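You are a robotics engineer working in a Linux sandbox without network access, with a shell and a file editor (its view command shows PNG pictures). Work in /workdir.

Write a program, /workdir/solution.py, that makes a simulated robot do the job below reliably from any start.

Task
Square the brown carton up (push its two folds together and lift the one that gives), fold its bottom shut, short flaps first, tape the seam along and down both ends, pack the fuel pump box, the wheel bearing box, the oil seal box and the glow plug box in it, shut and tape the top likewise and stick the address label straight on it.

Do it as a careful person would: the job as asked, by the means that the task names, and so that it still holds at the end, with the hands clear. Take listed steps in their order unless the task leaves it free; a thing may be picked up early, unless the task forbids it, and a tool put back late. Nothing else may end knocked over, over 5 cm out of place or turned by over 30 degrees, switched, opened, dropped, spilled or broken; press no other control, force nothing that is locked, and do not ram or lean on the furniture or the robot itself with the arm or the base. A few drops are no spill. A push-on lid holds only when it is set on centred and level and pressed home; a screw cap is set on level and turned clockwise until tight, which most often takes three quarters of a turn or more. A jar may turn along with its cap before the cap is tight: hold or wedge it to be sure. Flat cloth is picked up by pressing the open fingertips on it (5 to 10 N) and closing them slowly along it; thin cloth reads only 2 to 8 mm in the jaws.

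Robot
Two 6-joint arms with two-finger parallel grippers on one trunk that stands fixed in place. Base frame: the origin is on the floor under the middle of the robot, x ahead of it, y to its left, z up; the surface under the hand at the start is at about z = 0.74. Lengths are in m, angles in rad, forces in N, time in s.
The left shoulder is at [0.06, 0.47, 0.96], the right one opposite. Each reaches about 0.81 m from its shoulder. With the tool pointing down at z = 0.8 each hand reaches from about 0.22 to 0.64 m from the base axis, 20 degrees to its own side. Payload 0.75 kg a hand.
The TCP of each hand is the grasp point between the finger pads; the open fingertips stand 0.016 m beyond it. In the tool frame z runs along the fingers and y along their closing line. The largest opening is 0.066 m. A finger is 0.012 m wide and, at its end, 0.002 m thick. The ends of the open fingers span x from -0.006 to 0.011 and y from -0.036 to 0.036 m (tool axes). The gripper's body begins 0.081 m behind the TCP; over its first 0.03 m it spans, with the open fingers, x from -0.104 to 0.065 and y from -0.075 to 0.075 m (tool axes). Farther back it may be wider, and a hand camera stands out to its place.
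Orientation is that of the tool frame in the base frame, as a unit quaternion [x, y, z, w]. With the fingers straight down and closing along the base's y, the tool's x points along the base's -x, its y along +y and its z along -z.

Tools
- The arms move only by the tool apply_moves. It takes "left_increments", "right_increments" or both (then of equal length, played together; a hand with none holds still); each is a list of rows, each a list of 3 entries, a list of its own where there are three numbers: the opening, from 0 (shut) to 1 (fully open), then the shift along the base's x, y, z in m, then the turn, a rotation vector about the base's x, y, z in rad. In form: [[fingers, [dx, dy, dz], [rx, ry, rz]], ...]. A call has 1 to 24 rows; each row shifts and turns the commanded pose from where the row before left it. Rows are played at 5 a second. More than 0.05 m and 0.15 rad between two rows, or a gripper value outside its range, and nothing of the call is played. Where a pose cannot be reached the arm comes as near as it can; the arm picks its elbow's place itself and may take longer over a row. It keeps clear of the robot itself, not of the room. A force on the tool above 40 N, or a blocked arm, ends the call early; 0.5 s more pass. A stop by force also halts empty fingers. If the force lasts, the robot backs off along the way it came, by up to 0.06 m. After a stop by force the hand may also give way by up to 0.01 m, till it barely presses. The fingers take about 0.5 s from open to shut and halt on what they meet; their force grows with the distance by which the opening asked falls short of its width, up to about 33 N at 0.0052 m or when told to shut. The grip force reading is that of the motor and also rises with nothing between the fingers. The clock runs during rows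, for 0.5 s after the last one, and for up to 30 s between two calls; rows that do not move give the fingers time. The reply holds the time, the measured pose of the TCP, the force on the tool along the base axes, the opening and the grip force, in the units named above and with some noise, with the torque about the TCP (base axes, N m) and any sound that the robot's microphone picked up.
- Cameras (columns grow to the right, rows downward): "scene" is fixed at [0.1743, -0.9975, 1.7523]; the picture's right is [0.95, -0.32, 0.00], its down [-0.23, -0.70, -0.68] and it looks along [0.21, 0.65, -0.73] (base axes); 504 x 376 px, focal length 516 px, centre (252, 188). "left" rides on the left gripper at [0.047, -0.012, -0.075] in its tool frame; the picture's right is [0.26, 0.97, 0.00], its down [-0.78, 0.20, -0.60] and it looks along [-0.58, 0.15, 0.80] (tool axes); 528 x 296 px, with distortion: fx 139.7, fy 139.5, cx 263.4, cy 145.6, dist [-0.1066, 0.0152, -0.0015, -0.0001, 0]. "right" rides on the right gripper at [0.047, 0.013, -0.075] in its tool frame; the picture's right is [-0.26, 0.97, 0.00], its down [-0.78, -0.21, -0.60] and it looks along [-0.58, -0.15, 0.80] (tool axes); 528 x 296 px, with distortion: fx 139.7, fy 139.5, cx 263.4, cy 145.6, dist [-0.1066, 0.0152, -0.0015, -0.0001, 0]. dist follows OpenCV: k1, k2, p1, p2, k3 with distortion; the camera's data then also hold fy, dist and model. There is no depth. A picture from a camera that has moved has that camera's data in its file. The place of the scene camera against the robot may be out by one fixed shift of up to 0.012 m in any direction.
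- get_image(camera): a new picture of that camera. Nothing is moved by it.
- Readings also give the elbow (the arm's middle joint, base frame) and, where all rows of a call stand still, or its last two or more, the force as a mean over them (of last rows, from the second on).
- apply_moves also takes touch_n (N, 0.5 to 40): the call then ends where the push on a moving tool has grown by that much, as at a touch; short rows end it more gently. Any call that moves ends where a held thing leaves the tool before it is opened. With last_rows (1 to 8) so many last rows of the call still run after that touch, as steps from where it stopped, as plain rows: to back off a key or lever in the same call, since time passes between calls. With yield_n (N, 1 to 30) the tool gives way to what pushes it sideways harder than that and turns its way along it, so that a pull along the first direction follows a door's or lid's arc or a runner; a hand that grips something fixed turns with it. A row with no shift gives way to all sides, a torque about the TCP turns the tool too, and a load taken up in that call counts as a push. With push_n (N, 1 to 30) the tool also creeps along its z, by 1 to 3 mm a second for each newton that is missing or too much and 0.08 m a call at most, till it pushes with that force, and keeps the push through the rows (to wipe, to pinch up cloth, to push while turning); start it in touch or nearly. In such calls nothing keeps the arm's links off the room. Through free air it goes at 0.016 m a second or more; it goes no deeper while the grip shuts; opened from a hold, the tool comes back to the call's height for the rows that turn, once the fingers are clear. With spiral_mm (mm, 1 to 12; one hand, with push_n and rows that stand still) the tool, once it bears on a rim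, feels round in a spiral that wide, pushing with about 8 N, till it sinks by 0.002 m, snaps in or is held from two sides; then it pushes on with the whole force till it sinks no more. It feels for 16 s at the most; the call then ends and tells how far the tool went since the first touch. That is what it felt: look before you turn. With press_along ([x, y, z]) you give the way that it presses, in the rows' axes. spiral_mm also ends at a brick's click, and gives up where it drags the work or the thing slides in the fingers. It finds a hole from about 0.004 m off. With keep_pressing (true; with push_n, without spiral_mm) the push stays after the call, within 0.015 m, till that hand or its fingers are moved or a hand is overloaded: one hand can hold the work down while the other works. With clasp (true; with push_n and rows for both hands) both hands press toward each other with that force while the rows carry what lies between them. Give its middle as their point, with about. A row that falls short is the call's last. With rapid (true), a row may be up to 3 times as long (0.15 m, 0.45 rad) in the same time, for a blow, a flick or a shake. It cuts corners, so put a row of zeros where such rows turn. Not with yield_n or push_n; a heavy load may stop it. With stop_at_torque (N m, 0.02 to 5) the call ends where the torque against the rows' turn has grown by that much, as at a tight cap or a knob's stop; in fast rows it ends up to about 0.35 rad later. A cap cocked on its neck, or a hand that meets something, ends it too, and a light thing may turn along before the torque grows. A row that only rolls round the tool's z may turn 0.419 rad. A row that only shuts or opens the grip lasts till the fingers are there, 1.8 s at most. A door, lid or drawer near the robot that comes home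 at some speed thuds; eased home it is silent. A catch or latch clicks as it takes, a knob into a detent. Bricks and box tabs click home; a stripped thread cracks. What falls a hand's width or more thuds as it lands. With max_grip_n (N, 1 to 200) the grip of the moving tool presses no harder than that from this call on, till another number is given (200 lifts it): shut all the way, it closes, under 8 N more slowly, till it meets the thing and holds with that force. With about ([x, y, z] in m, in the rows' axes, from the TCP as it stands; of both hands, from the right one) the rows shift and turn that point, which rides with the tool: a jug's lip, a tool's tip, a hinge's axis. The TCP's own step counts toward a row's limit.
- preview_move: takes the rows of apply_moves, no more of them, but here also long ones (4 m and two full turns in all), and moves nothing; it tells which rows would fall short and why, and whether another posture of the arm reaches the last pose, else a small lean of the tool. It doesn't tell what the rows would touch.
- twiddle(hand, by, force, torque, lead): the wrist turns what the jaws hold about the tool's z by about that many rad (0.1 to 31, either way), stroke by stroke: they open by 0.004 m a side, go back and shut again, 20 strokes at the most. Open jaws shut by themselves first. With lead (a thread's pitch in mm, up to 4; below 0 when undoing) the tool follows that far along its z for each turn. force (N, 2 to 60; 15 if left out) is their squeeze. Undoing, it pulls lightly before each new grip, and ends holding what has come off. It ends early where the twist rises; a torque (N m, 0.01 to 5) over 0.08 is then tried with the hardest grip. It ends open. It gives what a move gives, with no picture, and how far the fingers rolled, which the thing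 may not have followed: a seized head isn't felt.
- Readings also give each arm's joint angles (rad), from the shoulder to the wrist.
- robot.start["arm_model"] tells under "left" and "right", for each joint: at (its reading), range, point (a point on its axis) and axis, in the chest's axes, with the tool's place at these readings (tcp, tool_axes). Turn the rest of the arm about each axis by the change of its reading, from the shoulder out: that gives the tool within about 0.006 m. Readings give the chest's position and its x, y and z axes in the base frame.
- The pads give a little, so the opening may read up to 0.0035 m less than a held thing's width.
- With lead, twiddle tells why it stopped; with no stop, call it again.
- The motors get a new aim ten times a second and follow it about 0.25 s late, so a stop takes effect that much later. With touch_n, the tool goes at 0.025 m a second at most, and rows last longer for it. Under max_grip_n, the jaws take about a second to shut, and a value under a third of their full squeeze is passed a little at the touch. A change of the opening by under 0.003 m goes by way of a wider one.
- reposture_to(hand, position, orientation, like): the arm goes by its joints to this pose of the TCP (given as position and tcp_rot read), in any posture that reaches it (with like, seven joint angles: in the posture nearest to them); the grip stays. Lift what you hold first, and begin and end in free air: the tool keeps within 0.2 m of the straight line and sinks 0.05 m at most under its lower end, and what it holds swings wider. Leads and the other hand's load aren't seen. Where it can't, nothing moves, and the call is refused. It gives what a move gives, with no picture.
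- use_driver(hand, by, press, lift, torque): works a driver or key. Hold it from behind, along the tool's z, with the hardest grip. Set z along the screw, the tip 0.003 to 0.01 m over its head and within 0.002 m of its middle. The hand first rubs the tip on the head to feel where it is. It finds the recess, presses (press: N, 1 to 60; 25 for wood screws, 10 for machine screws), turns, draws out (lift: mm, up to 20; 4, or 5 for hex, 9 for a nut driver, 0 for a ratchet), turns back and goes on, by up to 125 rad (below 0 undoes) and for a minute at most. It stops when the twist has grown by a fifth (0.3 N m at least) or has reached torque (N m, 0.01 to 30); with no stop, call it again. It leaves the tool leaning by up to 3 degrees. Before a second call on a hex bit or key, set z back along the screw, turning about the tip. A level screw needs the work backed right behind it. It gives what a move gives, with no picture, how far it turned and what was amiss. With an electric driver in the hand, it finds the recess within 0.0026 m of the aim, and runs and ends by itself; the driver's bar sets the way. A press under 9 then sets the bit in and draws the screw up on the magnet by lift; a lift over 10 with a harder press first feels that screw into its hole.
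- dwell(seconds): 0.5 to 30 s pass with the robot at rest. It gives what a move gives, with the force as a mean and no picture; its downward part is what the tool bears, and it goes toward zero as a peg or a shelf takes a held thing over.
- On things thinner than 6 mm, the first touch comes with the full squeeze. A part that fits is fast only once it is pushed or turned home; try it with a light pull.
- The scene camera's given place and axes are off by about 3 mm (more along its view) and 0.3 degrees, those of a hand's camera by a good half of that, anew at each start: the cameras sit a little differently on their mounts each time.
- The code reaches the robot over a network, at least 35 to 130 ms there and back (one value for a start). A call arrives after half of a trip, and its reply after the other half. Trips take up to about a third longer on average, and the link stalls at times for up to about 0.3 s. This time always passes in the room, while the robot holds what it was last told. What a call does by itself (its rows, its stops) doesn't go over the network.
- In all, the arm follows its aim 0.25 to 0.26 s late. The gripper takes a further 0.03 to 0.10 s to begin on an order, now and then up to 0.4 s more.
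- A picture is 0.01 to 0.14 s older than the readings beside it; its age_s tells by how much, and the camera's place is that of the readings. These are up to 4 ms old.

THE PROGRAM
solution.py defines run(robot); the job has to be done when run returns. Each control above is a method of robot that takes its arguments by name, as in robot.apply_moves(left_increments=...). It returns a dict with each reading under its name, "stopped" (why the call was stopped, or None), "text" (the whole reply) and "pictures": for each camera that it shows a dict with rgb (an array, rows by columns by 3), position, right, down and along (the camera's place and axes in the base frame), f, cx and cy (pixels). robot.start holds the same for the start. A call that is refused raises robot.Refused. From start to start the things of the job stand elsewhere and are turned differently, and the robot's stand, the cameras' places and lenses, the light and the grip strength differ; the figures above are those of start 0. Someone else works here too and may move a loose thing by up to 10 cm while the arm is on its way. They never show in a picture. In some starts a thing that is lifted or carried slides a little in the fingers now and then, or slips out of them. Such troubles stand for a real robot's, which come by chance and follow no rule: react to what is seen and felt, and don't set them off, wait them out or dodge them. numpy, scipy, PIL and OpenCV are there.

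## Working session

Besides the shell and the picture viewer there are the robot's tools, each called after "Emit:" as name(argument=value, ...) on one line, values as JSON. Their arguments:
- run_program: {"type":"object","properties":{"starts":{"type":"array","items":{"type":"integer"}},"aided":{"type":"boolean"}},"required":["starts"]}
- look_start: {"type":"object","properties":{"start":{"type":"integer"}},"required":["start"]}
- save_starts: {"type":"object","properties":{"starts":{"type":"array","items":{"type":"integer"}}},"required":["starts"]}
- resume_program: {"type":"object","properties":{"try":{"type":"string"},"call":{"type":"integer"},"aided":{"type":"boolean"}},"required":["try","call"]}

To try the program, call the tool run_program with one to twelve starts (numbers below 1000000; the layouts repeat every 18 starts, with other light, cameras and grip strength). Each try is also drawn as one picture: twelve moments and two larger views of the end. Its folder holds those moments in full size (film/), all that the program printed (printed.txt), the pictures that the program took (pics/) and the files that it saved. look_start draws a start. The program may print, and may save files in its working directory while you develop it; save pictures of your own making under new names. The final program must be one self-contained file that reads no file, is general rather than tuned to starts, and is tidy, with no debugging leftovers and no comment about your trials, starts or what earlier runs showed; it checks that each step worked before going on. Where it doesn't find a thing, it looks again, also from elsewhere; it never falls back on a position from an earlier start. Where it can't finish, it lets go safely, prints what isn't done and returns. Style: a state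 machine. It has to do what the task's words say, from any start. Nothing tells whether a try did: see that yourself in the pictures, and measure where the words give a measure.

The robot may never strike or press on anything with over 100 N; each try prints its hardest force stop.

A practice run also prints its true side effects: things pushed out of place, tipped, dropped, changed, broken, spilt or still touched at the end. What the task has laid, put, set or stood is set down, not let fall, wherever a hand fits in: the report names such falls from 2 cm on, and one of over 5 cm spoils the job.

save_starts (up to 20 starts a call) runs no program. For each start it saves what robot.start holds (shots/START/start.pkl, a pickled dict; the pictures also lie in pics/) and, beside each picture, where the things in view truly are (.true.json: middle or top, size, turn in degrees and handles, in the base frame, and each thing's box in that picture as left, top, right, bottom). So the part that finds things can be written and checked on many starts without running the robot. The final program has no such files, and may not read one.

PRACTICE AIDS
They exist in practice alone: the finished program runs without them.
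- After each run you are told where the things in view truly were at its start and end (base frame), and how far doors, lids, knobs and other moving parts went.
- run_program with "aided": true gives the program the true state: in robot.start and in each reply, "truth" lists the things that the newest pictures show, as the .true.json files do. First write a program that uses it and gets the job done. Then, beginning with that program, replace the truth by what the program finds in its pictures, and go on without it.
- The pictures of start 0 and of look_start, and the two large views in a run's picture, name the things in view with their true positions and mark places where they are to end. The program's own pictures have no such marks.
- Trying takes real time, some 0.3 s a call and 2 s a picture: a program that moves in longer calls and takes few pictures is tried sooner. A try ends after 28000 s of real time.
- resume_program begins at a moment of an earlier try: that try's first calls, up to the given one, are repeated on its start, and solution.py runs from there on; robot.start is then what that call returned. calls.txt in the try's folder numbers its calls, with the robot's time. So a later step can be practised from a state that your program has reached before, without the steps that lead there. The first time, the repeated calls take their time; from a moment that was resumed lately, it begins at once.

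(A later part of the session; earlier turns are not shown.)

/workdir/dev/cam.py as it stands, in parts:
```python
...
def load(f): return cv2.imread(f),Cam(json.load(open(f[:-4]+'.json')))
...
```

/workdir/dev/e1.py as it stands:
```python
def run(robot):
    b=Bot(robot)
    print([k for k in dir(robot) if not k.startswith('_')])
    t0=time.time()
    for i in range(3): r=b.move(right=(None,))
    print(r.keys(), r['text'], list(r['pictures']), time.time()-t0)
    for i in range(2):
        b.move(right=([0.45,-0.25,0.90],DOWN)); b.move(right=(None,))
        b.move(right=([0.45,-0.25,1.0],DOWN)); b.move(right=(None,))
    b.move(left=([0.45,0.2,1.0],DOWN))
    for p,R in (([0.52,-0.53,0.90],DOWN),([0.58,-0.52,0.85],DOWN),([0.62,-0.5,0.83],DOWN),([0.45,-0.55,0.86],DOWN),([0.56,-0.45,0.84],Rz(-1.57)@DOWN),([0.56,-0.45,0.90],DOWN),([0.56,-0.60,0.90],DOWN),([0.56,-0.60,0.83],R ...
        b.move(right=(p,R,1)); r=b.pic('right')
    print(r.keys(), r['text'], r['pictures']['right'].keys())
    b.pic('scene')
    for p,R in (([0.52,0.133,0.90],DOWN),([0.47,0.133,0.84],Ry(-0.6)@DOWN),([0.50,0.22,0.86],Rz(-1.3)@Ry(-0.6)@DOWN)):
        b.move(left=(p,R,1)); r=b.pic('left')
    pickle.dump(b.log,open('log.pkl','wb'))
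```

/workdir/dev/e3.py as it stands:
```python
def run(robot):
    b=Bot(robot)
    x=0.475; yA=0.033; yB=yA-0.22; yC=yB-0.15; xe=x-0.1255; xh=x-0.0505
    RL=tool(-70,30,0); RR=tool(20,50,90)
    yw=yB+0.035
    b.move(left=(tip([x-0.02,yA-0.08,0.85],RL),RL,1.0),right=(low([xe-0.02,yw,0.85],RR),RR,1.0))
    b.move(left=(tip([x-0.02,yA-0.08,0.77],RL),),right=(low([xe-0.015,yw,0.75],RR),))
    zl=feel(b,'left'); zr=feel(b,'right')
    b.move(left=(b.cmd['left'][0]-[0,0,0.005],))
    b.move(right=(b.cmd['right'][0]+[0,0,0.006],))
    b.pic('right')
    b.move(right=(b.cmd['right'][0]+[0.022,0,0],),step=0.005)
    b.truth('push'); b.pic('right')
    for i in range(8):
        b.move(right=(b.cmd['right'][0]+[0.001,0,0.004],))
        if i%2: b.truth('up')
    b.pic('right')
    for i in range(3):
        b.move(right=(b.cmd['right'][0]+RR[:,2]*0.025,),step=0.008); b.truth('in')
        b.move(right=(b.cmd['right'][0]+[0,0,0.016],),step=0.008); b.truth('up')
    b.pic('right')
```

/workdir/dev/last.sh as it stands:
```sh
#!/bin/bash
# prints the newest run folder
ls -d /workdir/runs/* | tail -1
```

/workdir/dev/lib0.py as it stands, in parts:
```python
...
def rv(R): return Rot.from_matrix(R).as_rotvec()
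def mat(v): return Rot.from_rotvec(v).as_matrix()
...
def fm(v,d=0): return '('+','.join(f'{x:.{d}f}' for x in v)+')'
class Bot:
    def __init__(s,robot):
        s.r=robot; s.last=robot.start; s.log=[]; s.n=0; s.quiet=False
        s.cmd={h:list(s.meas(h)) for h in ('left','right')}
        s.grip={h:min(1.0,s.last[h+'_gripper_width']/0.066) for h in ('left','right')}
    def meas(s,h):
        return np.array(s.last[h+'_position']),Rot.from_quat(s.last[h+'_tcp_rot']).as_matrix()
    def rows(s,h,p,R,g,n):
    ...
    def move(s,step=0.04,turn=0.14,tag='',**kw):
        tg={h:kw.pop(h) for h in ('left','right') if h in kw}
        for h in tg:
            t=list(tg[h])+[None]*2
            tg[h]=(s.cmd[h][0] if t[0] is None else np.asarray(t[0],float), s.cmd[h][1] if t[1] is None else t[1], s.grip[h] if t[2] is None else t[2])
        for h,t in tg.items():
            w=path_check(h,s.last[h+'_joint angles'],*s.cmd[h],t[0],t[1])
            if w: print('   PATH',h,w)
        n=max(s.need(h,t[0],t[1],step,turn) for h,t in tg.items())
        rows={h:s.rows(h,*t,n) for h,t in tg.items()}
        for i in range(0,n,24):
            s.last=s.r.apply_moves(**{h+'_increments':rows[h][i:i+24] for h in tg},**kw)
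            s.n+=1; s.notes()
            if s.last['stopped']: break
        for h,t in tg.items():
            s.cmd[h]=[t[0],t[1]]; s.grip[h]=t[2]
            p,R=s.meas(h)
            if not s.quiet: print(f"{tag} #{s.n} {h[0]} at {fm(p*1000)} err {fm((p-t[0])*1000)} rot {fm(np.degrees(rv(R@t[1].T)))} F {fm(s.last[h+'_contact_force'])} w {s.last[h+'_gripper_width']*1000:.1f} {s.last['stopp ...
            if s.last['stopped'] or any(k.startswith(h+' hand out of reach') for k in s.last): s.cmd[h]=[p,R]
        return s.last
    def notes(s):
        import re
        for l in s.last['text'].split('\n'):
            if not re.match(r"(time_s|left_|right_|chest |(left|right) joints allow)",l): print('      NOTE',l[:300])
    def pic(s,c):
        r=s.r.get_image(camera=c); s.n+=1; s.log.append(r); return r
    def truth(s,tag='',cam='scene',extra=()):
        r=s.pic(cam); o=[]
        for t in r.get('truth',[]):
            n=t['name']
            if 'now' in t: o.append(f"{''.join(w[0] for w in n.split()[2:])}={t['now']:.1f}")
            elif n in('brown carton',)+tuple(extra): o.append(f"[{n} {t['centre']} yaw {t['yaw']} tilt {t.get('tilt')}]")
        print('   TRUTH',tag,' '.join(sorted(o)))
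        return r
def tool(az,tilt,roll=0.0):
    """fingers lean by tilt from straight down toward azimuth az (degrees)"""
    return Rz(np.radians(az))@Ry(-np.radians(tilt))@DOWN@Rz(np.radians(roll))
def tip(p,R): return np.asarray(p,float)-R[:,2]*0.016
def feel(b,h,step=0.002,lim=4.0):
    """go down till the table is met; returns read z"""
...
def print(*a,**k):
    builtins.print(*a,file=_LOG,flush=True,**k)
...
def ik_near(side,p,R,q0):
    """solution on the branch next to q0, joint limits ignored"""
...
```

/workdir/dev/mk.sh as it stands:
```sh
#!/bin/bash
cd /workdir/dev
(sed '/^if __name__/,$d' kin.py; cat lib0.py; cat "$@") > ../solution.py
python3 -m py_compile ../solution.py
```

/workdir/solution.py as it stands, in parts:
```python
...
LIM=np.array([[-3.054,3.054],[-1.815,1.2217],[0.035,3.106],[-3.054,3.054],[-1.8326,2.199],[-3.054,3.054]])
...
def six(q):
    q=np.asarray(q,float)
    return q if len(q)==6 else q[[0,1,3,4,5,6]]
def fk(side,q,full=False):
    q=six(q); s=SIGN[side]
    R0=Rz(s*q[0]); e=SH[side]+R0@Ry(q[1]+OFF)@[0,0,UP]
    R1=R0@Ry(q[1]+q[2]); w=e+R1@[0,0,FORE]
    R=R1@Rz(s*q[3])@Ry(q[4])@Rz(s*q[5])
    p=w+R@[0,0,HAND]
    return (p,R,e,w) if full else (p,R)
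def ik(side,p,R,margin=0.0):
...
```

```bash
cd /workdir; cat $(dev/last.sh)/log.txt
```

```text
   PATH right limit at 16/18 (1.06,0.12,2.24,-1.34,0.45,3.29)
      NOTE right hand out of reach, approached as far as the arm can: row 10 (row 10: joint 6 at its end (1 is at the shoulder); short by 0.008 m and 0.087 rad)
 #1 l at (448,-7,870) err (-5,32,7) rot (2,4,6) F (-3,3,0) w 66.0 
 #1 r at (340,-143,910) err (2,6,25) rot (-7,4,9) F (1,-0,2) w 66.0 
   PATH right limit at 1/6 (1.05,0.14,2.23,-1.31,0.42,3.21)
      NOTE right hand out of reach, approached as far as the arm can: row 1 (row 1: joint 6 at its end (1 is at the shoulder); short by 0.027 m and 0.0 rad)
 #2 l at (450,-11,857) err (-2,29,73) rot (1,3,6) F (-0,0,1) w 66.0 
 #2 r at (339,-143,906) err (-4,6,120) rot (-0,0,-0) F (0,0,0) w 66.0 
feel left [ 0.449  -0.011   0.7767] [-0.5, 0.4, 1.5]
   PATH right limit at 1/2 (1.05,0.10,2.21,-1.18,0.44,3.07)
   PATH right limit at 1/2 (1.05,0.11,2.21,-1.21,0.44,3.11)
   PATH right limit at 1/2 (1.05,0.12,2.22,-1.24,0.43,3.14)
      NOTE right hand out of reach, approached as far as the arm can: row 1 (row 1: joint 6 at its end (1 is at the shoulder); short by 0.006 m and 0.017 rad)
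   PATH right limit at 1/2 (1.05,0.12,2.21,-1.18,0.43,3.07)
   PATH right limit at 1/2 (1.05,0.13,2.22,-1.21,0.43,3.10)
   PATH right limit at 1/2 (1.05,0.14,2.22,-1.24,0.42,3.14)
      NOTE right hand out of reach, approached as far as the arm can: row 1 (row 1: joint 6 at its end (1 is at the shoulder); short by 0.006 m and 0.017 rad)
   PATH right limit at 1/2 (1.05,0.13,2.21,-1.19,0.43,3.08)
   PATH right limit at 1/2 (1.05,0.14,2.22,-1.22,0.42,3.12)
   PATH right limit at 1/2 (1.05,0.15,2.22,-1.25,0.42,3.15)
      NOTE right hand out of reach, approached as far as the arm can: row 1 (row 1: joint 6 at its end (1 is at the shoulder); short by 0.006 m and 0.017 rad)
   PATH right limit at 1/2 (1.04,0.15,2.21,-1.21,0.41,3.10)
   PATH right limit at 1/2 (1.04,0.16,2.22,-1.24,0.41,3.13)
   PATH right limit at 1/2 (1.04,0.17,2.22,-1.27,0.40,3.16)
      NOTE right hand out of reach, approached as far as the arm can: row 1 (row 1: joint 6 at its end (1 is at the shoulder); short by 0.006 m and 0.017 rad)
   PATH right limit at 1/2 (1.04,0.17,2.21,-1.19,0.41,3.08)
   PATH right limit at 1/2 (1.04,0.18,2.21,-1.22,0.41,3.11)
   PATH right limit at 1/2 (1.04,0.19,2.22,-1.25,0.40,3.15)
      NOTE right hand out of reach, approached as far as the arm can: row 1 (row 1: joint 6 at its end (1 is at the shoulder); short by 0.006 m and 0.017 rad)
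   PATH right limit at 1/2 (1.03,0.19,2.20,-1.19,0.40,3.08)
   PATH right limit at 1/2 (1.03,0.20,2.21,-1.22,0.40,3.11)
   PATH right limit at 1/2 (1.03,0.21,2.21,-1.25,0.39,3.14)
      NOTE right hand out of reach, approached as far as the arm can: row 1 (row 1: joint 6 at its end (1 is at the shoulder); short by 0.006 m and 0.017 rad)
   PATH right limit at 1/2 (1.03,0.20,2.20,-1.20,0.39,3.08)
   PATH right limit at 1/2 (1.03,0.21,2.21,-1.23,0.38,3.12)
feel right [ 0.3406 -0.144   0.8593] [-0.9, -1.2, 0.9]
 #43 l at (448,-11,772) err (-4,29,73) rot (1,3,6) F (-2,0,2) w 66.0 
   PATH right limit at 1/2 (1.03,0.21,2.21,-1.22,0.38,3.11)
 #44 r at (340,-144,859) err (1,-1,-4) rot (-1,0,-0) F (0,1,-1) w 66.0 
 #46 r at (362,-144,863) err (-0,-0,-0) rot (-0,0,-0) F (-2,-3,2) w 66.0 
   TRUTH push [brown carton [0.475, -0.077, 0.742] yaw -90.0 tilt 0] bbf=0.0 btf=0.0 bw=178.0 fbf=0.0 ftf=-0.0 lbf=0.4 ltf=0.0 lw=2.0
 #49 r at (361,-144,862) err (-1,-0,-5) rot (-0,0,0) F (-2,-2,-1) w 66.0 
 #50 r at (362,-144,863) err (-2,-0,-8) rot (-1,1,0) F (-0,-1,-2) w 66.0 
   TRUTH up [brown carton [0.475, -0.077, 0.742] yaw -90.0 tilt 0] bbf=0.0 btf=0.0 bw=178.0 fbf=0.0 ftf=-0.0 lbf=0.4 ltf=0.0 lw=2.0
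 #52 r at (363,-144,866) err (-2,-1,-10) rot (-1,1,0) F (-0,0,-2) w 66.0 
 #53 r at (364,-145,869) err (-2,-1,-10) rot (-1,1,-0) F (-0,-1,-2) w 66.0 
   TRUTH up [brown carton [0.475, -0.077, 0.742] yaw -90.0 tilt 0] bbf=0.0 btf=0.0 bw=178.0 fbf=0.0 ftf=-0.0 lbf=0.4 ltf=0.0 lw=2.0
 #55 r at (365,-144,873) err (-2,-1,-10) rot (-1,1,-0) F (-1,0,-2) w 66.0 
 #56 r at (366,-144,878) err (-2,-1,-10) rot (-1,1,0) F (-1,-0,-1) w 66.0 
   TRUTH up [brown carton [0.475, -0.077, 0.742] yaw -90.0 tilt 0] bbf=0.0 btf=0.0 bw=178.0 fbf=0.0 lbf=0.3 ltf=0.0 lw=2.0
 #58 r at (366,-144,882) err (-2,-1,-10) rot (-1,1,-0) F (-0,-0,-1) w 66.0 
 #59 r at (368,-145,886) err (-1,-1,-10) rot (-1,1,-0) F (-0,1,-2) w 66.0 
   TRUTH up [brown carton [0.475, -0.077, 0.742] yaw -90.0 tilt 0] bbf=0.0 btf=0.0 bw=178.0 fbf=0.0 lbf=0.3 ltf=0.0 lw=2.0
 #62 r at (387,-138,877) err (-1,-1,-2) rot (-0,0,0) F (-1,-2,0) w 66.0 
   TRUTH in [brown carton [0.475, -0.077, 0.742] yaw -90.0 tilt 0] bbf=0.0 btf=0.0 bw=178.0 fbf=0.0 ftf=-0.0 lbf=0.3 ltf=0.0 lw=2.0
 #64 r at (386,-138,883) err (-1,-1,-12) rot (-1,1,-0) F (-0,-1,-1) w 66.0 
   TRUTH up [brown carton [0.475, -0.077, 0.742] yaw -90.0 tilt 0] bbf=0.0 btf=0.0 bw=178.0 fbf=0.0 ftf=-0.0 lbf=0.3 ltf=0.0 lw=2.0
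 #66 r at (404,-131,877) err (-2,-0,-2) rot (-0,0,0) F (-2,-1,1) w 66.0 
   TRUTH in [brown carton [0.475, -0.077, 0.742] yaw -90.0 tilt 0] bbf=0.0 btf=0.0 bw=178.0 fbf=0.0 ftf=-0.0 lbf=0.3 ltf=0.0 lw=2.0
 #68 r at (403,-131,882) err (-2,-1,-13) rot (-1,1,0) F (-0,-1,-3) w 66.0 
   TRUTH up [brown carton [0.475, -0.077, 0.742] yaw -90.0 tilt 0] bbf=0.0 btf=0.0 bw=178.0 fbf=0.0 ftf=-0.0 lbf=0.3 ltf=0.0 lw=2.0
 #70 r at (422,-124,877) err (-1,-1,-2) rot (-0,0,-0) F (-2,-2,0) w 66.0 
   TRUTH in [brown carton [0.475, -0.077, 0.742] yaw -90.0 tilt 0] bbf=0.0 btf=0.0 bw=178.0 fbf=0.0 ftf=-0.0 lbf=0.3 ltf=0.0 lw=2.0
 #72 r at (421,-125,881) err (-2,-1,-14) rot (-1,1,-0) F (-1,-0,-1) w 66.0 
   TRUTH up [brown carton [0.475, -0.077, 0.742] yaw -90.0 tilt 0] bbf=0.0 btf=0.0 bw=178.0 fbf=0.0 ftf=-0.0 lbf=0.3 ltf=0.0 lw=2.0
```

```bash
cd /workdir/dev; cat >> lib0.py <<'E'
def margin(q):
    return min((q-LIM[:,0]).min(),(LIM[:,1]-q).min())
def jmove(b,tag='',**tg):
    """joint-space transfer; target (p,R,g,branch)"""
    paths={}
    for h,t in tg.items():
        t=list(t)+[None]*2
        q0=ik_near(h,*b.cmd[h],six(b.last[h+'_joint angles']))
        sols=[q for q in ik(h,t[0],t[1]) if t[3] is None or np.sign(q[4])==t[3]]
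        if not sols: print('   NO IK',h,fm(t[0]*1000)); raise RuntimeError('no ik')
        q1=max(sols,key=lambda q:min(margin(q),0.5)-0.05*np.abs(q-q0).sum())
        paths[h]=(q0,q1,b.grip[h] if t[2] is None else t[2])
    n=1
    while True:
        rows={}; ok=True
        for h,(q0,q1,g) in paths.items():
            p,R=b.cmd[h]; rows[h]=[]
            if np.abs(q1-q0).max()/n>0.25: ok=False
            for i in range(1,n+1):
                p2,R2=fk(h,q0+(q1-q0)*i/n); dr=rv(R2@R.T)
                if np.linalg.norm(p2-p)>0.045 or np.linalg.norm(dr)>0.14: ok=False
                rows[h].append([float(g),(p2-p).tolist(),dr.tolist()]); p,R=p2,R2
        if ok: break
        n+=1
    for i in range(0,n,24):
        b.last=b.r.apply_moves(**{h+'_increments':rows[h][i:i+24] for h in rows}); b.n+=1; b.notes()
    for h,(q0,q1,g) in paths.items():
        b.cmd[h]=list(fk(h,q1)); b.grip[h]=g; p,R=b.meas(h)
        print(f"{tag} #{b.n} {h[0]} J at {fm(p*1000)} err {fm((p-b.cmd[h][0])*1000)} q {fm(six(b.last[h+'_joint angles']),2)} want {fm(q1,2)} minz {min(fk(h,q0+(q1-q0)*i/20)[0][2] for i in range(21)):.3f}")
E
cat > dry.py <<'E'
"""kinematic dry run of solution.py: python dry.py START"""
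import sys,os,pickle,numpy as np
sys.path.insert(0,'/workdir'); os.makedirs('/tmp/dry',exist_ok=True); os.chdir('/tmp/dry')
import solution as S
class Fake:
    class Refused(Exception): pass
    def __init__(s,k):
        s.start=pickle.load(open(f'/workdir/shots/{k}/start.pkl','rb'))
        s.q={h:S.six(s.start[h+'_joint angles']) for h in('left','right')}
        s.c={h:list(S.fk(h,s.q[h])) for h in s.q}; s.g={h:1.0 for h in s.q}; s.n=0
    def rep(s):
        r={'stopped':None,'text':'time_s','pictures':{},'truth':[]}
        for h in s.q:
            p,R=s.c[h]; r[h+'_position']=p.tolist(); r[h+'_tcp_rot']=S.Rot.from_matrix(R).as_quat().tolist()
            low=(p+R[:,2]*0.016)[2]-abs(R[2,1])*0.033*s.g[h]
            r[h+'_contact_force']=r[h+'_mean force']=[0,0,max(0,0.742-low)*1600]; r[h+'_gripper_width']=0.066*s.g[h]; r[h+'_finger_force']=0; r[h+'_torque']=[0,0,0]
            r[h+'_joint angles']=np.insert(s.q[h],2,0).tolist()
        return r
    def apply_moves(s,**kw):
        s.n+=1
        for h in s.q:
            rows=kw.get(h+'_increments') or []
            assert len(rows)<=24
            for g,d,r in rows:
                assert np.linalg.norm(d)<=0.05 and np.linalg.norm(r)<=0.15,(d,r)
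                s.c[h]=[s.c[h][0]+d,S.mat(r)@s.c[h][1]]; s.g[h]=g
                q=S.ik_near(h,*s.c[h],s.q[h])
                if q is None or S.margin(q)<0: print('call',s.n,h,'FALLS SHORT',np.round(s.c[h][0],3),None if q is None else np.round(q,2)); break
                s.q[h]=q
        return s.rep()
    def get_image(s,camera): s.n+=1; return s.rep()
    def dwell(s,seconds): s.n+=1; return s.rep()
f=Fake(int(sys.argv[1])); S.run(f); print('calls',f.n); os.system("grep -E 'PATH|NO IK| J ' log.txt | head -20")
E
python - <<'E'
s=open('/workdir/dev/e3.py').read()
s=s.replace("b.move(left=(tip([x-0.02,yA-0.08,0.85],RL),RL,1.0),right=(low([xe-0.02,yw,0.85],RR),RR,1.0))","jmove(b,left=(tip([x-0.02,yA-0.06,0.85],RL),RL,1.0),right=(low([xe-0.01,yw,0.85],RR),RR,1.0))").replace("yA-0.08","yA-0.06")
open('/workdir/dev/e3.py','w').write(s)
E
./mk.sh e3.py; python dry.py 16
```

```text
 #1 l J at (453,-20,863) err (0,-0,-1) q (0.84,0.76,1.14,0.27,0.77,-0.54) want (0.84,0.76,1.15,0.28,0.76,-0.54) minz 0.864
 #1 r J at (349,-149,885) err (1,0,-0) q (1.08,0.18,2.27,1.51,-0.54,0.59) want (1.08,0.18,2.27,1.52,-0.54,0.58) minz 0.886
calls 45
```

Emit:
run_program(starts=[16], aided=true)

```text
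start 16: the program ran to its end; ended at 59 s after 74 calls; force stops 0; side effects: sp seals is still touched; picture: runs/013_start16/film.png
truly, at the start (base frame, m): brown carton middle [0.475, -0.077, 0.742], turned -90.0 degrees; fuel pump box middle [0.494, 0.179, 0.76], turned -130.0 degrees; brown carton inside top [0.43, -0.077, 0.818], turned -90.0 degrees; wheel bearing box middle [0.329, 0.095, 0.752], turned 90.0 degrees; oil seal box middle [0.417, 0.077, 0.756], turned -160.0 degrees; glow plug box middle [0.358, 0.207, 0.754], turned -109.0 degrees; address label middle [0.61, 0.183, 0.815], turned -90.0 degrees; brown carton front bottom flap middle [0.386, -0.077, 0.742], turned to 0.0 degrees (shut 90.0, open 0.0); brown carton left bottom flap middle [0.39, -0.042, 0.748], turned to 0.0 degrees (shut 90.0, open 0.0); brown carton back bottom flap middle [0.386, -0.227, 0.751], turned to 0.0 degrees (shut 90.0, open 0.0); brown carton left wall middle [0.475, -0.042, 0.748], turned to 2.0 degrees (shut 90.0, open 0.0); brown carton back wall middle [0.475, -0.227, 0.751], turned to 178.0 degrees (shut 90.0, open 0.0); label feeder middle [0.636, 0.183, 0.777], turned -90.0 degrees; brown carton left top flap middle [0.56, -0.042, 0.748], turned to 0.0 degrees (shut 90.0, open 0.0); brown carton front top flap middle [0.564, -0.077, 0.742], turned to 0.0 degrees (shut 90.0, open 0.0); brown carton back top flap middle [0.564, -0.227, 0.751], turned to 0.0 degrees (shut 90.0, open 0.0)
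truly, at the end (base frame, m): brown carton middle [0.475, -0.077, 0.742], turned -90.0 degrees; fuel pump box middle [0.494, 0.179, 0.76], turned -130.0 degrees; brown carton inside top [0.43, -0.077, 0.818], turned -90.0 degrees; wheel bearing box middle [0.329, 0.095, 0.752], turned 90.0 degrees; oil seal box middle [0.505, 0.084, 0.756], turned -153.0 degrees; glow plug box middle [0.358, 0.207, 0.754], turned -109.0 degrees; address label middle [0.61, 0.183, 0.815], turned -90.0 degrees; brown carton left wall middle [0.475, -0.042, 0.748], turned to 2.0 degrees (shut 90.0, open 0.0); brown carton left bottom flap middle [0.39, -0.042, 0.748], turned to 0.0 degrees (shut 90.0, open 0.0); brown carton left top flap middle [0.56, -0.042, 0.748], turned to 0.0 degrees (shut 90.0, open 0.0); brown carton front bottom flap middle [0.386, -0.077, 0.742], turned to 0.0 degrees (shut 90.0, open 0.0); label feeder middle [0.636, 0.183, 0.777], turned -90.0 degrees; brown carton back bottom flap middle [0.386, -0.227, 0.751], turned to 0.0 degrees (shut 90.0, open 0.0); brown carton back wall middle [0.475, -0.227, 0.751], turned to 178.0 degrees (shut 90.0, open 0.0); brown carton back top flap middle [0.564, -0.227, 0.751], turned to 0.0 degrees (shut 90.0, open 0.0); leaflet middle [0.849, -0.152, 0.873], turned -90.0 degrees
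truly, parts that move: brown carton front bottom flap turns from 90 (shut) to 0 (open) degrees: 0 at the start, 0 to 0 on the way, 0 at the end; brown carton left bottom flap turns from 90 (shut) to 0 (open) degrees: 0 at the start, 0 to 0 on the way, 0 at the end; brown carton back bottom flap turns from 90 (shut) to 0 (open) degrees: 0 at the start, 0 to 0 on the way, 0 at the end; brown carton left wall turns from 90 (shut) to 0 (open) degrees: 2 at the start, 2 to 2 on the way, 2 at the end; brown carton back wall turns from 90 (shut) to 0 (open) degrees: 178 at the start, 178 to 178 on the way, 178 at the end; brown carton left top flap turns from 90 (shut) to 0 (open) degrees: 0 at the start, 0 to 0 on the way, 0 at the end; brown carton front top flap turns from 90 (shut) to 0 (open) degrees: 0 at the start, 0 to 0 on the way, 0 at the end; brown carton back top flap turns from 90 (shut) to 0 (open) degrees: 0 at the start, 0 to 0 on the way, 0 at the end
```

```bash
cd /workdir; cat $(dev/last.sh)/log.txt | cut -c1-200 | head -70
```

```text
      NOTE right hand out of reach, approached as far as the arm can: row 13 (row 13: the arm can't take that pose from this posture; short by 0.017 m and 0.105 rad)
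 #1 l J at (456,45,890) err (3,64,27) q (0.76,0.64,1.24,0.23,0.93,-0.29) want (0.84,0.76,1.15,0.28,0.76,-0.54) minz 0.864
 #1 r J at (322,-18,925) err (-26,131,39) q (1.03,0.25,1.99,0.83,0.03,0.93) want (1.08,0.18,2.27,1.52,-0.54,0.58) minz 0.886
      NOTE right hand out of reach, approached as far as the arm can: row 1 (row 1: the arm can't take that pose from this posture; short by 0.028 m and 0.0 rad)
 #2 l at (459,41,870) err (7,61,86) rot (4,9,14) F (-0,1,1) w 66.0 
 #2 r at (322,-17,926) err (-21,132,140) rot (8,5,33) F (2,2,-1) w 66.0 
feel left [0.4578 0.0405 0.7904] [0.5, -0.4, 1.8]
   PATH right jump at 1/2 (1.04,0.26,1.99,1.90,0.01,-0.13)
   PATH right jump at 1/2 (1.04,0.27,2.00,-0.55,-0.02,2.32)
      NOTE right hand out of reach, approached as far as the arm can: row 1 (row 1: the arm can't take that pose from this posture; short by 0.005 m and 0.0 rad)
   PATH right jump at 1/2 (1.04,0.26,2.00,1.89,0.00,-0.11)
   PATH right jump at 1/2 (1.04,0.26,2.00,-0.27,-0.01,2.04)
      NOTE right hand out of reach, approached as far as the arm can: row 1 (row 1: the arm can't take that pose from this posture; short by 0.005 m and 0.0 rad)
   PATH right jump at 1/2 (1.05,0.26,2.00,0.10,-0.00,1.68)
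   PATH right jump at 1/2 (1.05,0.27,2.00,0.03,-0.02,1.75)
   PATH right jump at 1/2 (1.05,0.28,2.00,0.02,-0.03,1.77)
   PATH right jump at 1/2 (1.05,0.29,2.01,0.01,-0.04,1.77)
   PATH right jump at 1/2 (1.05,0.30,2.01,0.01,-0.05,1.77)
   PATH right jump at 1/2 (1.05,0.31,2.01,0.01,-0.07,1.77)
   PATH right jump at 1/2 (1.05,0.32,2.02,0.01,-0.08,1.78)
feel right [ 0.3211 -0.0148  0.864 ] [0.5, -0.6, 0.6]
 #43 l at (456,41,786) err (4,60,87) rot (4,9,14) F (-2,1,3) w 65.8 
 #44 r at (321,-16,862) err (-1,2,-2) rot (-1,1,-1) F (2,2,-0) w 66.0 
 #46 r at (338,-18,864) err (-6,0,-0) rot (-1,1,-0) F (-0,-2,-0) w 66.0 
   TRUTH push [brown carton [0.475, -0.077, 0.742] yaw -90.0 tilt 0] bbf=0.0 btf=0.0 bw=178.0 fbf=0.0 ftf=0.0 lbf=0.0 ltf=0.0 lw=2.0
 #49 r at (339,-18,863) err (-6,-1,-5) rot (-2,1,-0) F (-1,-1,-0) w 66.0 
 #50 r at (339,-19,863) err (-6,-1,-9) rot (-2,1,-0) F (-1,-2,-1) w 66.0 
   TRUTH up [brown carton [0.475, -0.077, 0.742] yaw -90.0 tilt 0] bbf=0.0 btf=0.0 bw=178.0 fbf=0.0 ftf=0.0 lbf=0.0 ltf=0.0 lw=2.0
 #52 r at (340,-19,864) err (-7,-1,-12) rot (-2,1,-0) F (0,-0,-2) w 66.0 
 #53 r at (341,-19,868) err (-6,-1,-12) rot (-2,1,-1) F (0,-0,-2) w 66.0 
   TRUTH up [brown carton [0.475, -0.077, 0.742] yaw -90.0 tilt 0] bbf=0.0 btf=0.0 bw=178.0 fbf=0.0 ftf=0.0 lbf=0.0 ltf=0.0 lw=2.0
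 #55 r at (343,-18,872) err (-6,-1,-12) rot (-2,1,-1) F (0,-0,-2) w 66.0 
 #56 r at (343,-19,875) err (-7,-1,-13) rot (-2,1,-1) F (0,1,-2) w 66.0 
   TRUTH up [brown carton [0.475, -0.077, 0.742] yaw -90.0 tilt 0] bbf=0.0 btf=0.0 bw=178.0 fbf=0.0 ftf=0.0 lbf=0.0 ltf=0.0 lw=2.0
 #58 r at (344,-19,880) err (-7,-1,-13) rot (-2,1,-1) F (1,0,-1) w 66.0 
 #59 r at (345,-18,883) err (-7,-1,-13) rot (-2,1,-1) F (1,0,-0) w 66.0 
   TRUTH up [brown carton [0.475, -0.077, 0.742] yaw -90.0 tilt 0] bbf=0.0 btf=0.0 bw=178.0 fbf=0.0 ftf=0.0 lbf=0.0 ltf=0.0 lw=2.0
 #62 r at (364,-11,879) err (-5,-0,-1) rot (-1,0,-1) F (-2,-3,0) w 66.0 
   TRUTH in [brown carton [0.475, -0.077, 0.742] yaw -90.0 tilt 0] bbf=0.0 btf=0.0 bw=178.0 fbf=0.0 ftf=0.0 lbf=0.0 ltf=0.0 lw=2.0
   PATH right limit at 2/2 (0.95,0.39,1.88,-1.46,-0.07,3.19)
 #64 r at (364,-12,882) err (-6,-1,-15) rot (-2,0,-1) F (0,1,-2) w 66.0 
   TRUTH up [brown carton [0.475, -0.077, 0.742] yaw -90.0 tilt 0] bbf=0.0 btf=0.0 bw=178.0 fbf=0.0 ftf=0.0 lbf=0.0 ltf=0.0 lw=2.0
   PATH right limit at 1/2 (0.94,0.42,1.85,-1.40,-0.09,3.11)
 #66 r at (381,-5,878) err (-6,-0,-2) rot (-1,-0,-1) F (-1,-1,2) w 66.0 
   TRUTH in [brown carton [0.475, -0.077, 0.742] yaw -90.0 tilt 0] bbf=0.0 btf=0.0 bw=178.0 fbf=0.0 ftf=0.0 lbf=0.0 ltf=0.0 lw=2.0
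   PATH right limit at 1/2 (0.92,0.44,1.81,-1.59,-0.09,3.30)
      NOTE right hand out of reach, approached as far as the arm can: row 2 (row 2: joint 6 at its end (1 is at the shoulder); short by 0.007 m and 0.017 rad)
 #68 r at (381,-5,878) err (-6,-0,-19) rot (-1,0,-1) F (-0,-1,1) w 66.0 
   TRUTH up [brown carton [0.475, -0.077, 0.742] yaw -90.0 tilt 0] bbf=0.0 btf=0.0 bw=178.0 fbf=0.0 ftf=0.0 lbf=0.0 ltf=0.0 lw=2.0
 #70 r at (399,1,866) err (0,-1,5) rot (0,-0,0) F (-2,-2,2) w 66.0 
   TRUTH in [brown carton [0.475, -0.077, 0.742] yaw -90.0 tilt 0] bbf=0.0 btf=0.0 bw=178.0 fbf=0.0 lbf=0.0 ltf=0.0 lw=2.0
   PATH right limit at 1/2 (0.92,0.51,1.76,-1.56,-0.08,3.27)
      NOTE right hand out of reach, approached as far as the arm can: row 3 (row 3: joint 6 at its end (1 is at the shoulder); short by 0.007 m and 0.017 rad)
 #72 r at (400,0,866) err (0,-1,-12) rot (0,-0,-0) F (1,1,-1) w 66.0 
   TRUTH up [brown carton [0.475, -0.077, 0.742] yaw -90.0 tilt 0] bbf=0.0 btf=0.0 bw=178.0 fbf=0.0 lbf=0.0 ltf=0.0 lw=2.0
```

```bash
cd /workdir/dev; python - <<'E'
s=open('/workdir/dev/lib0.py').read()
i=s.index("def jmove")
s=s[:i]+'''def jmove(b,tag='',**tg):
    """joint-space transfer; target (p,R,g,branch)"""
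    for h,t in tg.items():
        t=list(t)+[None]*2
        q0=six(b.last[h+'_joint angles'])
        sols=[q for q in ik(h,t[0],t[1]) if t[3] is None or np.sign(q[4])==t[3]]
        if not sols: print('   NO IK',h,fm(t[0]*1000)); raise RuntimeError('no ik')
        q1=max(sols,key=lambda q:min(margin(q),0.5)-0.05*np.abs(q-q0).sum())
        b.last=b.r.reposture_to(hand=h,position=[float(v) for v in t[0]],orientation=Rot.from_matrix(t[1]).as_quat().tolist(),like=np.insert(q1,2,0).tolist()); b.n+=1; b.notes()
        b.cmd[h]=[np.asarray(t[0],float),t[1]]; p,R=b.meas(h)
        print(f"{tag} #{b.n} {h[0]} J at {fm(p*1000)} err {fm((p-b.cmd[h][0])*1000)} q {fm(six(b.last[h+'_joint angles']),2)} want {fm(q1,2)}")
        if t[2] is not None and t[2]!=b.grip[h]: b.move(**{h:(None,None,t[2])})
'''
s=s.replace("        return s.last\n    def notes","        if any('out of reach' in k for k in s.last): raise RuntimeError('short')\n        return s.last\n    def notes")
open('/workdir/dev/lib0.py','w').write(s)
s=open('/workdir/dev/dry.py').read()
s=s.replace("    def get_image","""    def reposture_to(s,hand,position,orientation,like):
        s.n+=1; s.q[hand]=S.six(like); s.c[hand]=list(S.fk(hand,s.q[hand])); return s.rep()
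    def get_image""")
open('/workdir/dev/dry.py','w').write(s)
E
./mk.sh e3.py; python dry.py 16
```

```text
 #1 l J at (452,-19,864) err (0,-0,0) q (0.84,0.76,1.15,0.28,0.76,-0.54) want (0.84,0.76,1.15,0.28,0.76,-0.54)
 #2 r J at (348,-149,886) err (0,0,0) q (1.08,0.18,2.27,1.52,-0.54,0.58) want (1.08,0.18,2.27,1.52,-0.54,0.58)
calls 46
```

Emit:
run_program(starts=[16], aided=true)

```text
start 16: the program ran to its end; ended at 29 s after 38 calls; force stops 0; side effects: sp carton left bottom is still touched; picture: runs/014_start16/film.png
truly, at the start (base frame, m): brown carton middle [0.475, -0.077, 0.742], turned -90.0 degrees; fuel pump box middle [0.494, 0.179, 0.76], turned -130.0 degrees; brown carton inside top [0.43, -0.077, 0.818], turned -90.0 degrees; wheel bearing box middle [0.329, 0.095, 0.752], turned 90.0 degrees; oil seal box middle [0.417, 0.077, 0.756], turned -160.0 degrees; glow plug box middle [0.358, 0.207, 0.754], turned -109.0 degrees; address label middle [0.61, 0.183, 0.815], turned -90.0 degrees; brown carton front bottom flap middle [0.386, -0.077, 0.742], turned to 0.0 degrees (shut 90.0, open 0.0); brown carton left bottom flap middle [0.39, -0.042, 0.748], turned to 0.0 degrees (shut 90.0, open 0.0); brown carton back bottom flap middle [0.386, -0.227, 0.751], turned to 0.0 degrees (shut 90.0, open 0.0); brown carton left wall middle [0.475, -0.042, 0.748], turned to 2.0 degrees (shut 90.0, open 0.0); brown carton back wall middle [0.475, -0.227, 0.751], turned to 178.0 degrees (shut 90.0, open 0.0); label feeder middle [0.636, 0.183, 0.777], turned -90.0 degrees; brown carton left top flap middle [0.56, -0.042, 0.748], turned to 0.0 degrees (shut 90.0, open 0.0); brown carton front top flap middle [0.564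, -0.077, 0.742], turned to 0.0 degrees (shut 90.0, open 0.0); brown carton back top flap middle [0.564, -0.227, 0.751], turned to 0.0 degrees (shut 90.0, open 0.0)
truly, at the end (base frame, m): brown carton middle [0.487, -0.072, 0.742], turned -85.0 degrees; fuel pump box middle [0.494, 0.179, 0.76], turned -130.0 degrees; brown carton inside top [0.443, -0.075, 0.818], turned -85.0 degrees; wheel bearing box middle [0.329, 0.095, 0.752], turned 90.0 degrees; oil seal box middle [0.417, 0.077, 0.756], turned -160.0 degrees; glow plug box middle [0.358, 0.207, 0.754], turned -109.0 degrees; address label middle [0.61, 0.183, 0.815], turned -90.0 degrees; brown carton left wall middle [0.484, -0.037, 0.748], turned to 2.0 degrees (shut 90.0, open 0.0); brown carton left bottom flap middle [0.4, -0.044, 0.748], turned to 0.3 degrees (shut 90.0, open 0.0); brown carton front bottom flap middle [0.399, -0.079, 0.742], turned to 0.0 degrees (shut 90.0, open 0.0); brown carton back bottom flap middle [0.412, -0.229, 0.751], turned to 0.1 degrees (shut 90.0, open 0.0); brown carton left top flap middle [0.569, -0.029, 0.748], turned to 0.0 degrees (shut 90.0, open 0.0); brown carton back wall middle [0.5, -0.221, 0.751], turned to 178.0 degrees (shut 90.0, open 0.0); brown carton front top flap middle [0.576, -0.064, 0.742], turned to 0.1 degrees (shut 90.0, open 0.0); brown carton back top flap middle [0.589, -0.213, 0.751], turned to 0.0 degrees (shut 90.0, open 0.0); label feeder middle [0.636, 0.183, 0.777], turned -90.0 degrees
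truly, parts that move: brown carton front bottom flap turns from 90 (shut) to 0 (open) degrees: 0 at the start, 0 to 0 on the way, 0 at the end; brown carton left bottom flap turns from 90 (shut) to 0 (open) degrees: 0 at the start, 0 to 0.4 on the way, 0.3 at the end; brown carton back bottom flap turns from 90 (shut) to 0 (open) degrees: 0 at the start, -10.2 to 0.1 on the way, 0.1 at the end; brown carton left wall turns from 90 (shut) to 0 (open) degrees: 2 at the start, 2 to 2 on the way, 2 at the end; brown carton back wall turns from 90 (shut) to 0 (open) degrees: 178 at the start, 178 to 178 on the way, 178 at the end; brown carton left top flap turns from 90 (shut) to 0 (open) degrees: 0 at the start, 0 to 0 on the way, 0 at the end; brown carton front top flap turns from 90 (shut) to 0 (open) degrees: 0 at the start, 0 to 0.1 on the way, 0.1 at the end; brown carton back top flap turns from 90 (shut) to 0 (open) degrees: 0 at the start, 0 to 0 on the way, 0 at the end
```

```bash
cd /workdir; cat $(dev/last.sh)/log.txt | sed 's/\[brown carton//; s/btf=[-0-9.]* //; s/[fl]tf=[-0-9.]* //g' | cut -c1-200 | head -50
```

```text
 #1 l J at (448,-13,850) err (-5,6,-14) q (0.83,0.77,1.16,0.27,0.78,-0.53) want (0.84,0.76,1.15,0.28,0.76,-0.54)
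 #2 r J at (348,-152,875) err (0,-3,-11) q (1.07,0.20,2.26,1.52,-0.53,0.58) want (1.08,0.18,2.27,1.52,-0.54,0.58)
 #3 l at (450,-17,777) err (-3,2,-7) rot (1,1,-0) F (1,-1,1) w 66.0 
 #3 r at (342,-154,783) err (-1,-5,-3) rot (-1,1,-0) F (-0,-1,1) w 66.0 
feel left [ 0.4495 -0.0175  0.7725] [-1.7, 2.5, 6.4]
feel right [ 0.3418 -0.1537  0.7806] [-6.0, -5.5, 10.5]
 #7 l at (450,-18,772) err (-2,1,2) rot (0,1,0) F (-4,4,11) w 66.0 
 #8 r at (342,-154,781) err (-1,-5,-7) rot (-1,0,-0) F (0,-0,2) w 65.4 
 #10 r at (357,-154,782) err (-8,-5,-6) rot (-1,1,0) F (-7,-7,8) w 66.0 
   TRUTH push  [0.478, -0.078, 0.742] yaw -89.0 tilt 0] bbf=0.0 bw=178.0 fbf=-0.0 lbf=0.4 lw=2.0 rbf=-0.0
 #13 r at (357,-154,782) err (-9,-5,-10) rot (-1,1,0) F (-7,-4,7) w 65.6 
 #14 r at (357,-153,782) err (-10,-4,-14) rot (-2,1,1) F (-2,-0,0) w 66.0 
   TRUTH up  [0.478, -0.078, 0.742] yaw -89.0 tilt 0] bbf=0.0 bw=178.0 fbf=0.0 lbf=0.3 lw=2.0
 #16 r at (360,-155,785) err (-8,-6,-15) rot (-2,1,0) F (-0,-0,-2) w 66.0 
 #17 r at (361,-156,787) err (-8,-7,-17) rot (-2,2,0) F (-1,-1,-4) w 66.0 
   TRUTH up  [0.479, -0.078, 0.742] yaw -89.0 tilt 0] bbf=-1.6 bw=178.0 fbf=0.0 lbf=0.3 lw=2.0
 #19 r at (362,-156,790) err (-8,-7,-17) rot (-2,2,0) F (-1,-0,-4) w 66.0 
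 #20 r at (363,-156,793) err (-8,-7,-19) rot (-2,2,0) F (-1,-0,-5) w 66.0 
   TRUTH up  [0.479, -0.078, 0.742] yaw -89.0 tilt 0] bbf=-6.2 bw=178.0 fbf=0.0 lbf=0.3 lw=2.0
 #22 r at (363,-156,796) err (-9,-7,-20) rot (-2,2,0) F (-1,0,-6) w 66.0 
 #23 r at (364,-157,799) err (-9,-8,-20) rot (-2,2,0) F (-1,0,-6) w 66.0 
   TRUTH up  [0.48, -0.078, 0.742] yaw -89.0 tilt 0] bbf=-10.2 bw=178.0 fbf=0.0 lbf=0.3 lw=2.0 rbf=-0.0
 #26 r at (385,-146,797) err (-6,-4,-6) rot (-1,1,0) F (-1,-0,2) w 66.0 
   TRUTH in  [0.487, -0.071, 0.742] yaw -85.0 tilt 0] bbf=0.1 bw=178.0 fbf=0.0 lbf=0.3 lw=2.0 rbf=-0.0
 #28 r at (385,-148,804) err (-6,-5,-15) rot (-1,1,-0) F (0,1,-2) w 66.0 
   TRUTH up  [0.487, -0.071, 0.742] yaw -85.0 tilt 0] bbf=0.1 bw=178.0 fbf=0.0 lbf=0.3 lw=2.0 rbf=-0.0
 #30 r at (403,-140,797) err (-6,-5,-6) rot (-1,1,0) F (-1,-2,1) w 66.0 
   TRUTH in  [0.487, -0.071, 0.742] yaw -85.0 tilt 0] bbf=0.1 bw=178.0 fbf=0.0 lbf=0.3 lw=2.0 rbf=-0.0
 #32 r at (403,-141,803) err (-6,-5,-16) rot (-2,1,0) F (-1,0,-2) w 66.0 
   TRUTH up  [0.487, -0.072, 0.742] yaw -85.0 tilt 0] bbf=0.1 bw=178.0 fbf=0.0 lbf=0.3 lw=2.0 rbf=-0.0
 #34 r at (421,-133,797) err (-6,-4,-7) rot (-1,1,0) F (-2,-1,2) w 66.0 
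   TRUTH in  [0.487, -0.072, 0.742] yaw -85.0 tilt 0] bbf=0.1 bw=178.0 fbf=0.0 lbf=0.3 lw=2.0 rbf=-0.0
 #36 r at (421,-135,801) err (-6,-6,-18) rot (-2,1,-0) F (0,0,-3) w 66.0 
   TRUTH up  [0.487, -0.072, 0.742] yaw -85.0 tilt 0] bbf=0.1 bw=178.0 fbf=0.0 lbf=0.3 lw=2.0 rbf=-0.0
```

```bash
cd /workdir/dev; cat > show.sh <<'E'
#!/bin/bash
cat $(/workdir/dev/last.sh)/log.txt | sed 's/\[brown carton//; s/ [a-z][bt]f=-\?0\.[0-4]\b//g; s/ bw=[0-9.]*//; s/ rw=[0-9.]*//' | cut -c1-${2:-200} | tail -n ${1:-80}
E
chmod +x show.sh; cat > e3.py <<'E'
def run(robot):
    b=Bot(robot)
    x=0.475; yA=0.033; yB=yA-0.22; yC=yB-0.15; xe=x-0.1255; xh=x-0.0505
    RL=tool(-60,45,0); RR=tool(30,60,90)
    yw=yB+0.015
    jmove(b,left=(tip([x+0.0,yA-0.13,0.85],RL),RL,1.0),right=(low([xe-0.01,yw,0.85],RR),RR,1.0))
    b.move(left=(tip([x+0.0,yA-0.13,0.77],RL),),right=(low([xe-0.015,yw,0.755],RR),))
    zl=feel(b,'left'); zr=feel(b,'right')
    b.move(left=(b.cmd['left'][0]-[0,0,0.012],))
    b.move(right=(b.cmd['right'][0]+[0,0,0.006],))
    b.move(right=(b.cmd['right'][0]+[0.022,0,0],),step=0.005)
    b.truth('push')
    b.move(right=(b.cmd['right'][0]+[0.006,0,0.02],),step=0.004); b.truth('up')
    b.pic('right')
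    for i in range(4):
        b.move(right=(b.cmd['right'][0]+RR[:,2]*0.02,),step=0.008); b.truth('in')
        b.move(right=(b.cmd['right'][0]+[0,0,0.008],),step=0.008)
    b.pic('right')
    b.move(left=(b.cmd['left'][0]+[0,0,0.08],)); b.truth('free')
    robot.dwell(seconds=5); b.truth('free')
E
./mk.sh e3.py; python dry.py 16
```

```text
 #1 l J at (469,-87,861) err (-0,0,0) q (0.91,0.88,1.04,0.23,0.45,-0.30) want (0.91,0.88,1.04,0.23,0.45,-0.30)
 #2 r J at (342,-171,887) err (0,0,0) q (1.02,0.15,2.48,0.77,-0.63,1.16) want (1.02,0.15,2.48,0.77,-0.63,1.16)
calls 40
```

Emit:
run_program(starts=[16], aided=true)

```text
start 16: the program ran to its end; ended at 32 s after 30 calls; force stops 0; side effects: sp carton back bottom is still touched; sp carton front bottom is still touched; picture: runs/015_start16/film.png
truly, at the start (base frame, m): brown carton middle [0.475, -0.077, 0.742], turned -90.0 degrees; fuel pump box middle [0.494, 0.179, 0.76], turned -130.0 degrees; brown carton inside top [0.43, -0.077, 0.818], turned -90.0 degrees; wheel bearing box middle [0.329, 0.095, 0.752], turned 90.0 degrees; oil seal box middle [0.417, 0.077, 0.756], turned -160.0 degrees; glow plug box middle [0.358, 0.207, 0.754], turned -109.0 degrees; address label middle [0.61, 0.183, 0.815], turned -90.0 degrees; brown carton front bottom flap middle [0.386, -0.077, 0.742], turned to 0.0 degrees (shut 90.0, open 0.0); brown carton left bottom flap middle [0.39, -0.042, 0.748], turned to 0.0 degrees (shut 90.0, open 0.0); brown carton back bottom flap middle [0.386, -0.227, 0.751], turned to 0.0 degrees (shut 90.0, open 0.0); brown carton left wall middle [0.475, -0.042, 0.748], turned to 2.0 degrees (shut 90.0, open 0.0); brown carton back wall middle [0.475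, -0.227, 0.751], turned to 178.0 degrees (shut 90.0, open 0.0); label feeder middle [0.636, 0.183, 0.777], turned -90.0 degrees; brown carton left top flap middle [0.56, -0.042, 0.748], turned to 0.0 degrees (shut 90.0, open 0.0); brown carton front top flap middle [0.564, -0.077, 0.742], turned to 0.0 degrees (shut 90.0, open 0.0); brown carton back top flap middle [0.564, -0.227, 0.751], turned to 0.0 degrees (shut 90.0, open 0.0)
truly, at the end (base frame, m): brown carton middle [0.505, -0.062, 0.743], turned -81.0 degrees; fuel pump box middle [0.494, 0.179, 0.76], turned -130.0 degrees; brown carton inside top [0.462, -0.069, 0.82], turned -81.0 degrees; wheel bearing box middle [0.329, 0.095, 0.752], turned 90.0 degrees; oil seal box middle [0.417, 0.077, 0.756], turned -160.0 degrees; glow plug box middle [0.358, 0.207, 0.754], turned -109.0 degrees; address label middle [0.61, 0.183, 0.815], turned -90.0 degrees; brown carton back bottom flap middle [0.442, -0.223, 0.766], turned to -3.7 degrees (shut 90.0, open 0.0); brown carton front bottom flap middle [0.417, -0.076, 0.743], turned to -0.4 degrees (shut 90.0, open 0.0); brown carton left bottom flap middle [0.415, -0.04, 0.755], turned to 0.1 degrees (shut 90.0, open 0.0); brown carton left wall middle [0.499, -0.026, 0.754], turned to 6.0 degrees (shut 90.0, open 0.0); brown carton right bottom flap middle [0.451, -0.258, 0.751], turned to -0.0 degrees (shut 90.0, open 0.0); brown carton back wall middle [0.529, -0.209, 0.762], turned to 174.0 degrees (shut 90.0, open 0.0); brown carton left top flap middle [0.583, -0.013, 0.754], turned to 0.0 degrees (shut 90.0, open 0.0); brown carton front top flap middle [0.593, -0.047, 0.742], turned to 0.2 degrees (shut 90.0, open 0.0); brown carton back top flap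 middle [0.617, -0.194, 0.761], turned to 0.0 degrees (shut 90.0, open 0.0)
truly, parts that move: brown carton front bottom flap turns from 90 (shut) to 0 (open) degrees: 0 at the start, -0.4 to 0.2 on the way, -0.4 at the end; brown carton left bottom flap turns from 90 (shut) to 0 (open) degrees: 0 at the start, 0 to 0.1 on the way, 0.1 at the end; brown carton back bottom flap turns from 90 (shut) to 0 (open) degrees: 0 at the start, -11.7 to 0 on the way, -3.7 at the end; brown carton left wall turns from 90 (shut) to 0 (open) degrees: 2 at the start, 2 to 6 on the way, 6 at the end; brown carton back wall turns from 90 (shut) to 0 (open) degrees: 178 at the start, 174 to 178 on the way, 174 at the end; brown carton left top flap turns from 90 (shut) to 0 (open) degrees: 0 at the start, 0 to 0 on the way, 0 at the end; brown carton front top flap turns from 90 (shut) to 0 (open) degrees: 0 at the start, 0 to 0.2 on the way, 0.2 at the end; brown carton back top flap turns from 90 (shut) to 0 (open) degrees: 0 at the start, 0 to 0 on the way, 0 at the end
```

```bash
cd /workdir; dev/show.sh
```

```text
 #1 l J at (465,-81,845) err (-4,6,-16) q (0.91,0.89,1.06,0.23,0.46,-0.30) want (0.91,0.88,1.04,0.23,0.45,-0.30)
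 #2 r J at (342,-173,877) err (0,-2,-9) q (1.01,0.17,2.48,0.77,-0.62,1.16) want (1.02,0.15,2.48,0.77,-0.63,1.16)
 #3 l at (466,-84,775) err (-3,3,-6) rot (1,1,0) F (-2,4,6) w 66.0 
 #3 r at (335,-178,788) err (-1,-7,-3) rot (-1,1,-0) F (-1,-2,3) w 66.0 
feel left [ 0.4673 -0.0852  0.775 ] [-3.7, 5.2, 9.3]
feel right [ 0.3349 -0.1763  0.7821] [-7.7, -6.6, 12.4]
 #7 l at (470,-89,775) err (1,-2,10) rot (-1,0,1) F (-5,6,15) w 66.0 
 #8 r at (335,-176,782) err (-2,-6,-7) rot (-1,1,-0) F (1,-1,1) w 65.6 
 #9 r at (349,-174,784) err (-9,-4,-6) rot (-1,1,1) F (-8,-7,8) w 66.0 
   TRUTH push  [0.481, -0.083, 0.742] yaw -90.0 tilt 0] lw=2.0
 #11 r at (354,-175,792) err (-11,-5,-17) rot (-2,2,1) F (-3,-1,-5) w 66.0 
   TRUTH up  [0.482, -0.083, 0.742] yaw -89.0 tilt 0] bbf=-4.2 lw=2.0
 #14 r at (370,-168,790) err (-9,-6,-10) rot (-1,2,0) F (-5,-3,1) w 66.0 
   TRUTH in  [0.488, -0.076, 0.742] yaw -87.0 tilt 0] bbf=-4.9 lw=2.0
 #16 r at (371,-167,790) err (-9,-5,-18) rot (-2,2,0) F (-1,-1,-4) w 66.0 
 #17 r at (384,-162,786) err (-11,-8,-12) rot (-2,2,0) F (-9,-7,3) w 66.0 
   TRUTH in  [0.493, -0.072, 0.742] yaw -85.0 tilt 0] bbf=-3.9 lw=2.0
 #19 r at (384,-161,786) err (-11,-8,-20) rot (-2,2,0) F (-4,-3,-3) w 66.0 
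 #20 r at (400,-151,786) err (-10,-6,-10) rot (-1,2,0) F (-7,-5,4) w 66.0 
   TRUTH in  [0.5, -0.065, 0.742] yaw -83.0 tilt 0] bbf=-6.9 lw=2.0
 #22 r at (400,-150,786) err (-10,-6,-18) rot (-2,2,0) F (-1,-1,-4) w 66.0 
 #23 r at (412,-140,785) err (-13,-4,-8) rot (-1,2,0) F (-12,-8,10) w 66.0 
   TRUTH in  [0.502, -0.063, 0.742] yaw -82.0 tilt 0] bbf=-11.3 lw=2.0
 #25 r at (413,-140,785) err (-12,-3,-16) rot (-1,2,0) F (-6,-4,3) w 66.0 
 #27 l at (465,-83,817) err (-4,4,-29) rot (2,1,-0) F (4,-4,-1) w 66.0 
   TRUTH free  [0.504, -0.062, 0.742] yaw -81.0 tilt 0] bbf=-3.9 lw=6.0
   TRUTH free  [0.505, -0.062, 0.743] yaw -81.0 tilt 1] bbf=-3.7 lw=6.0
```

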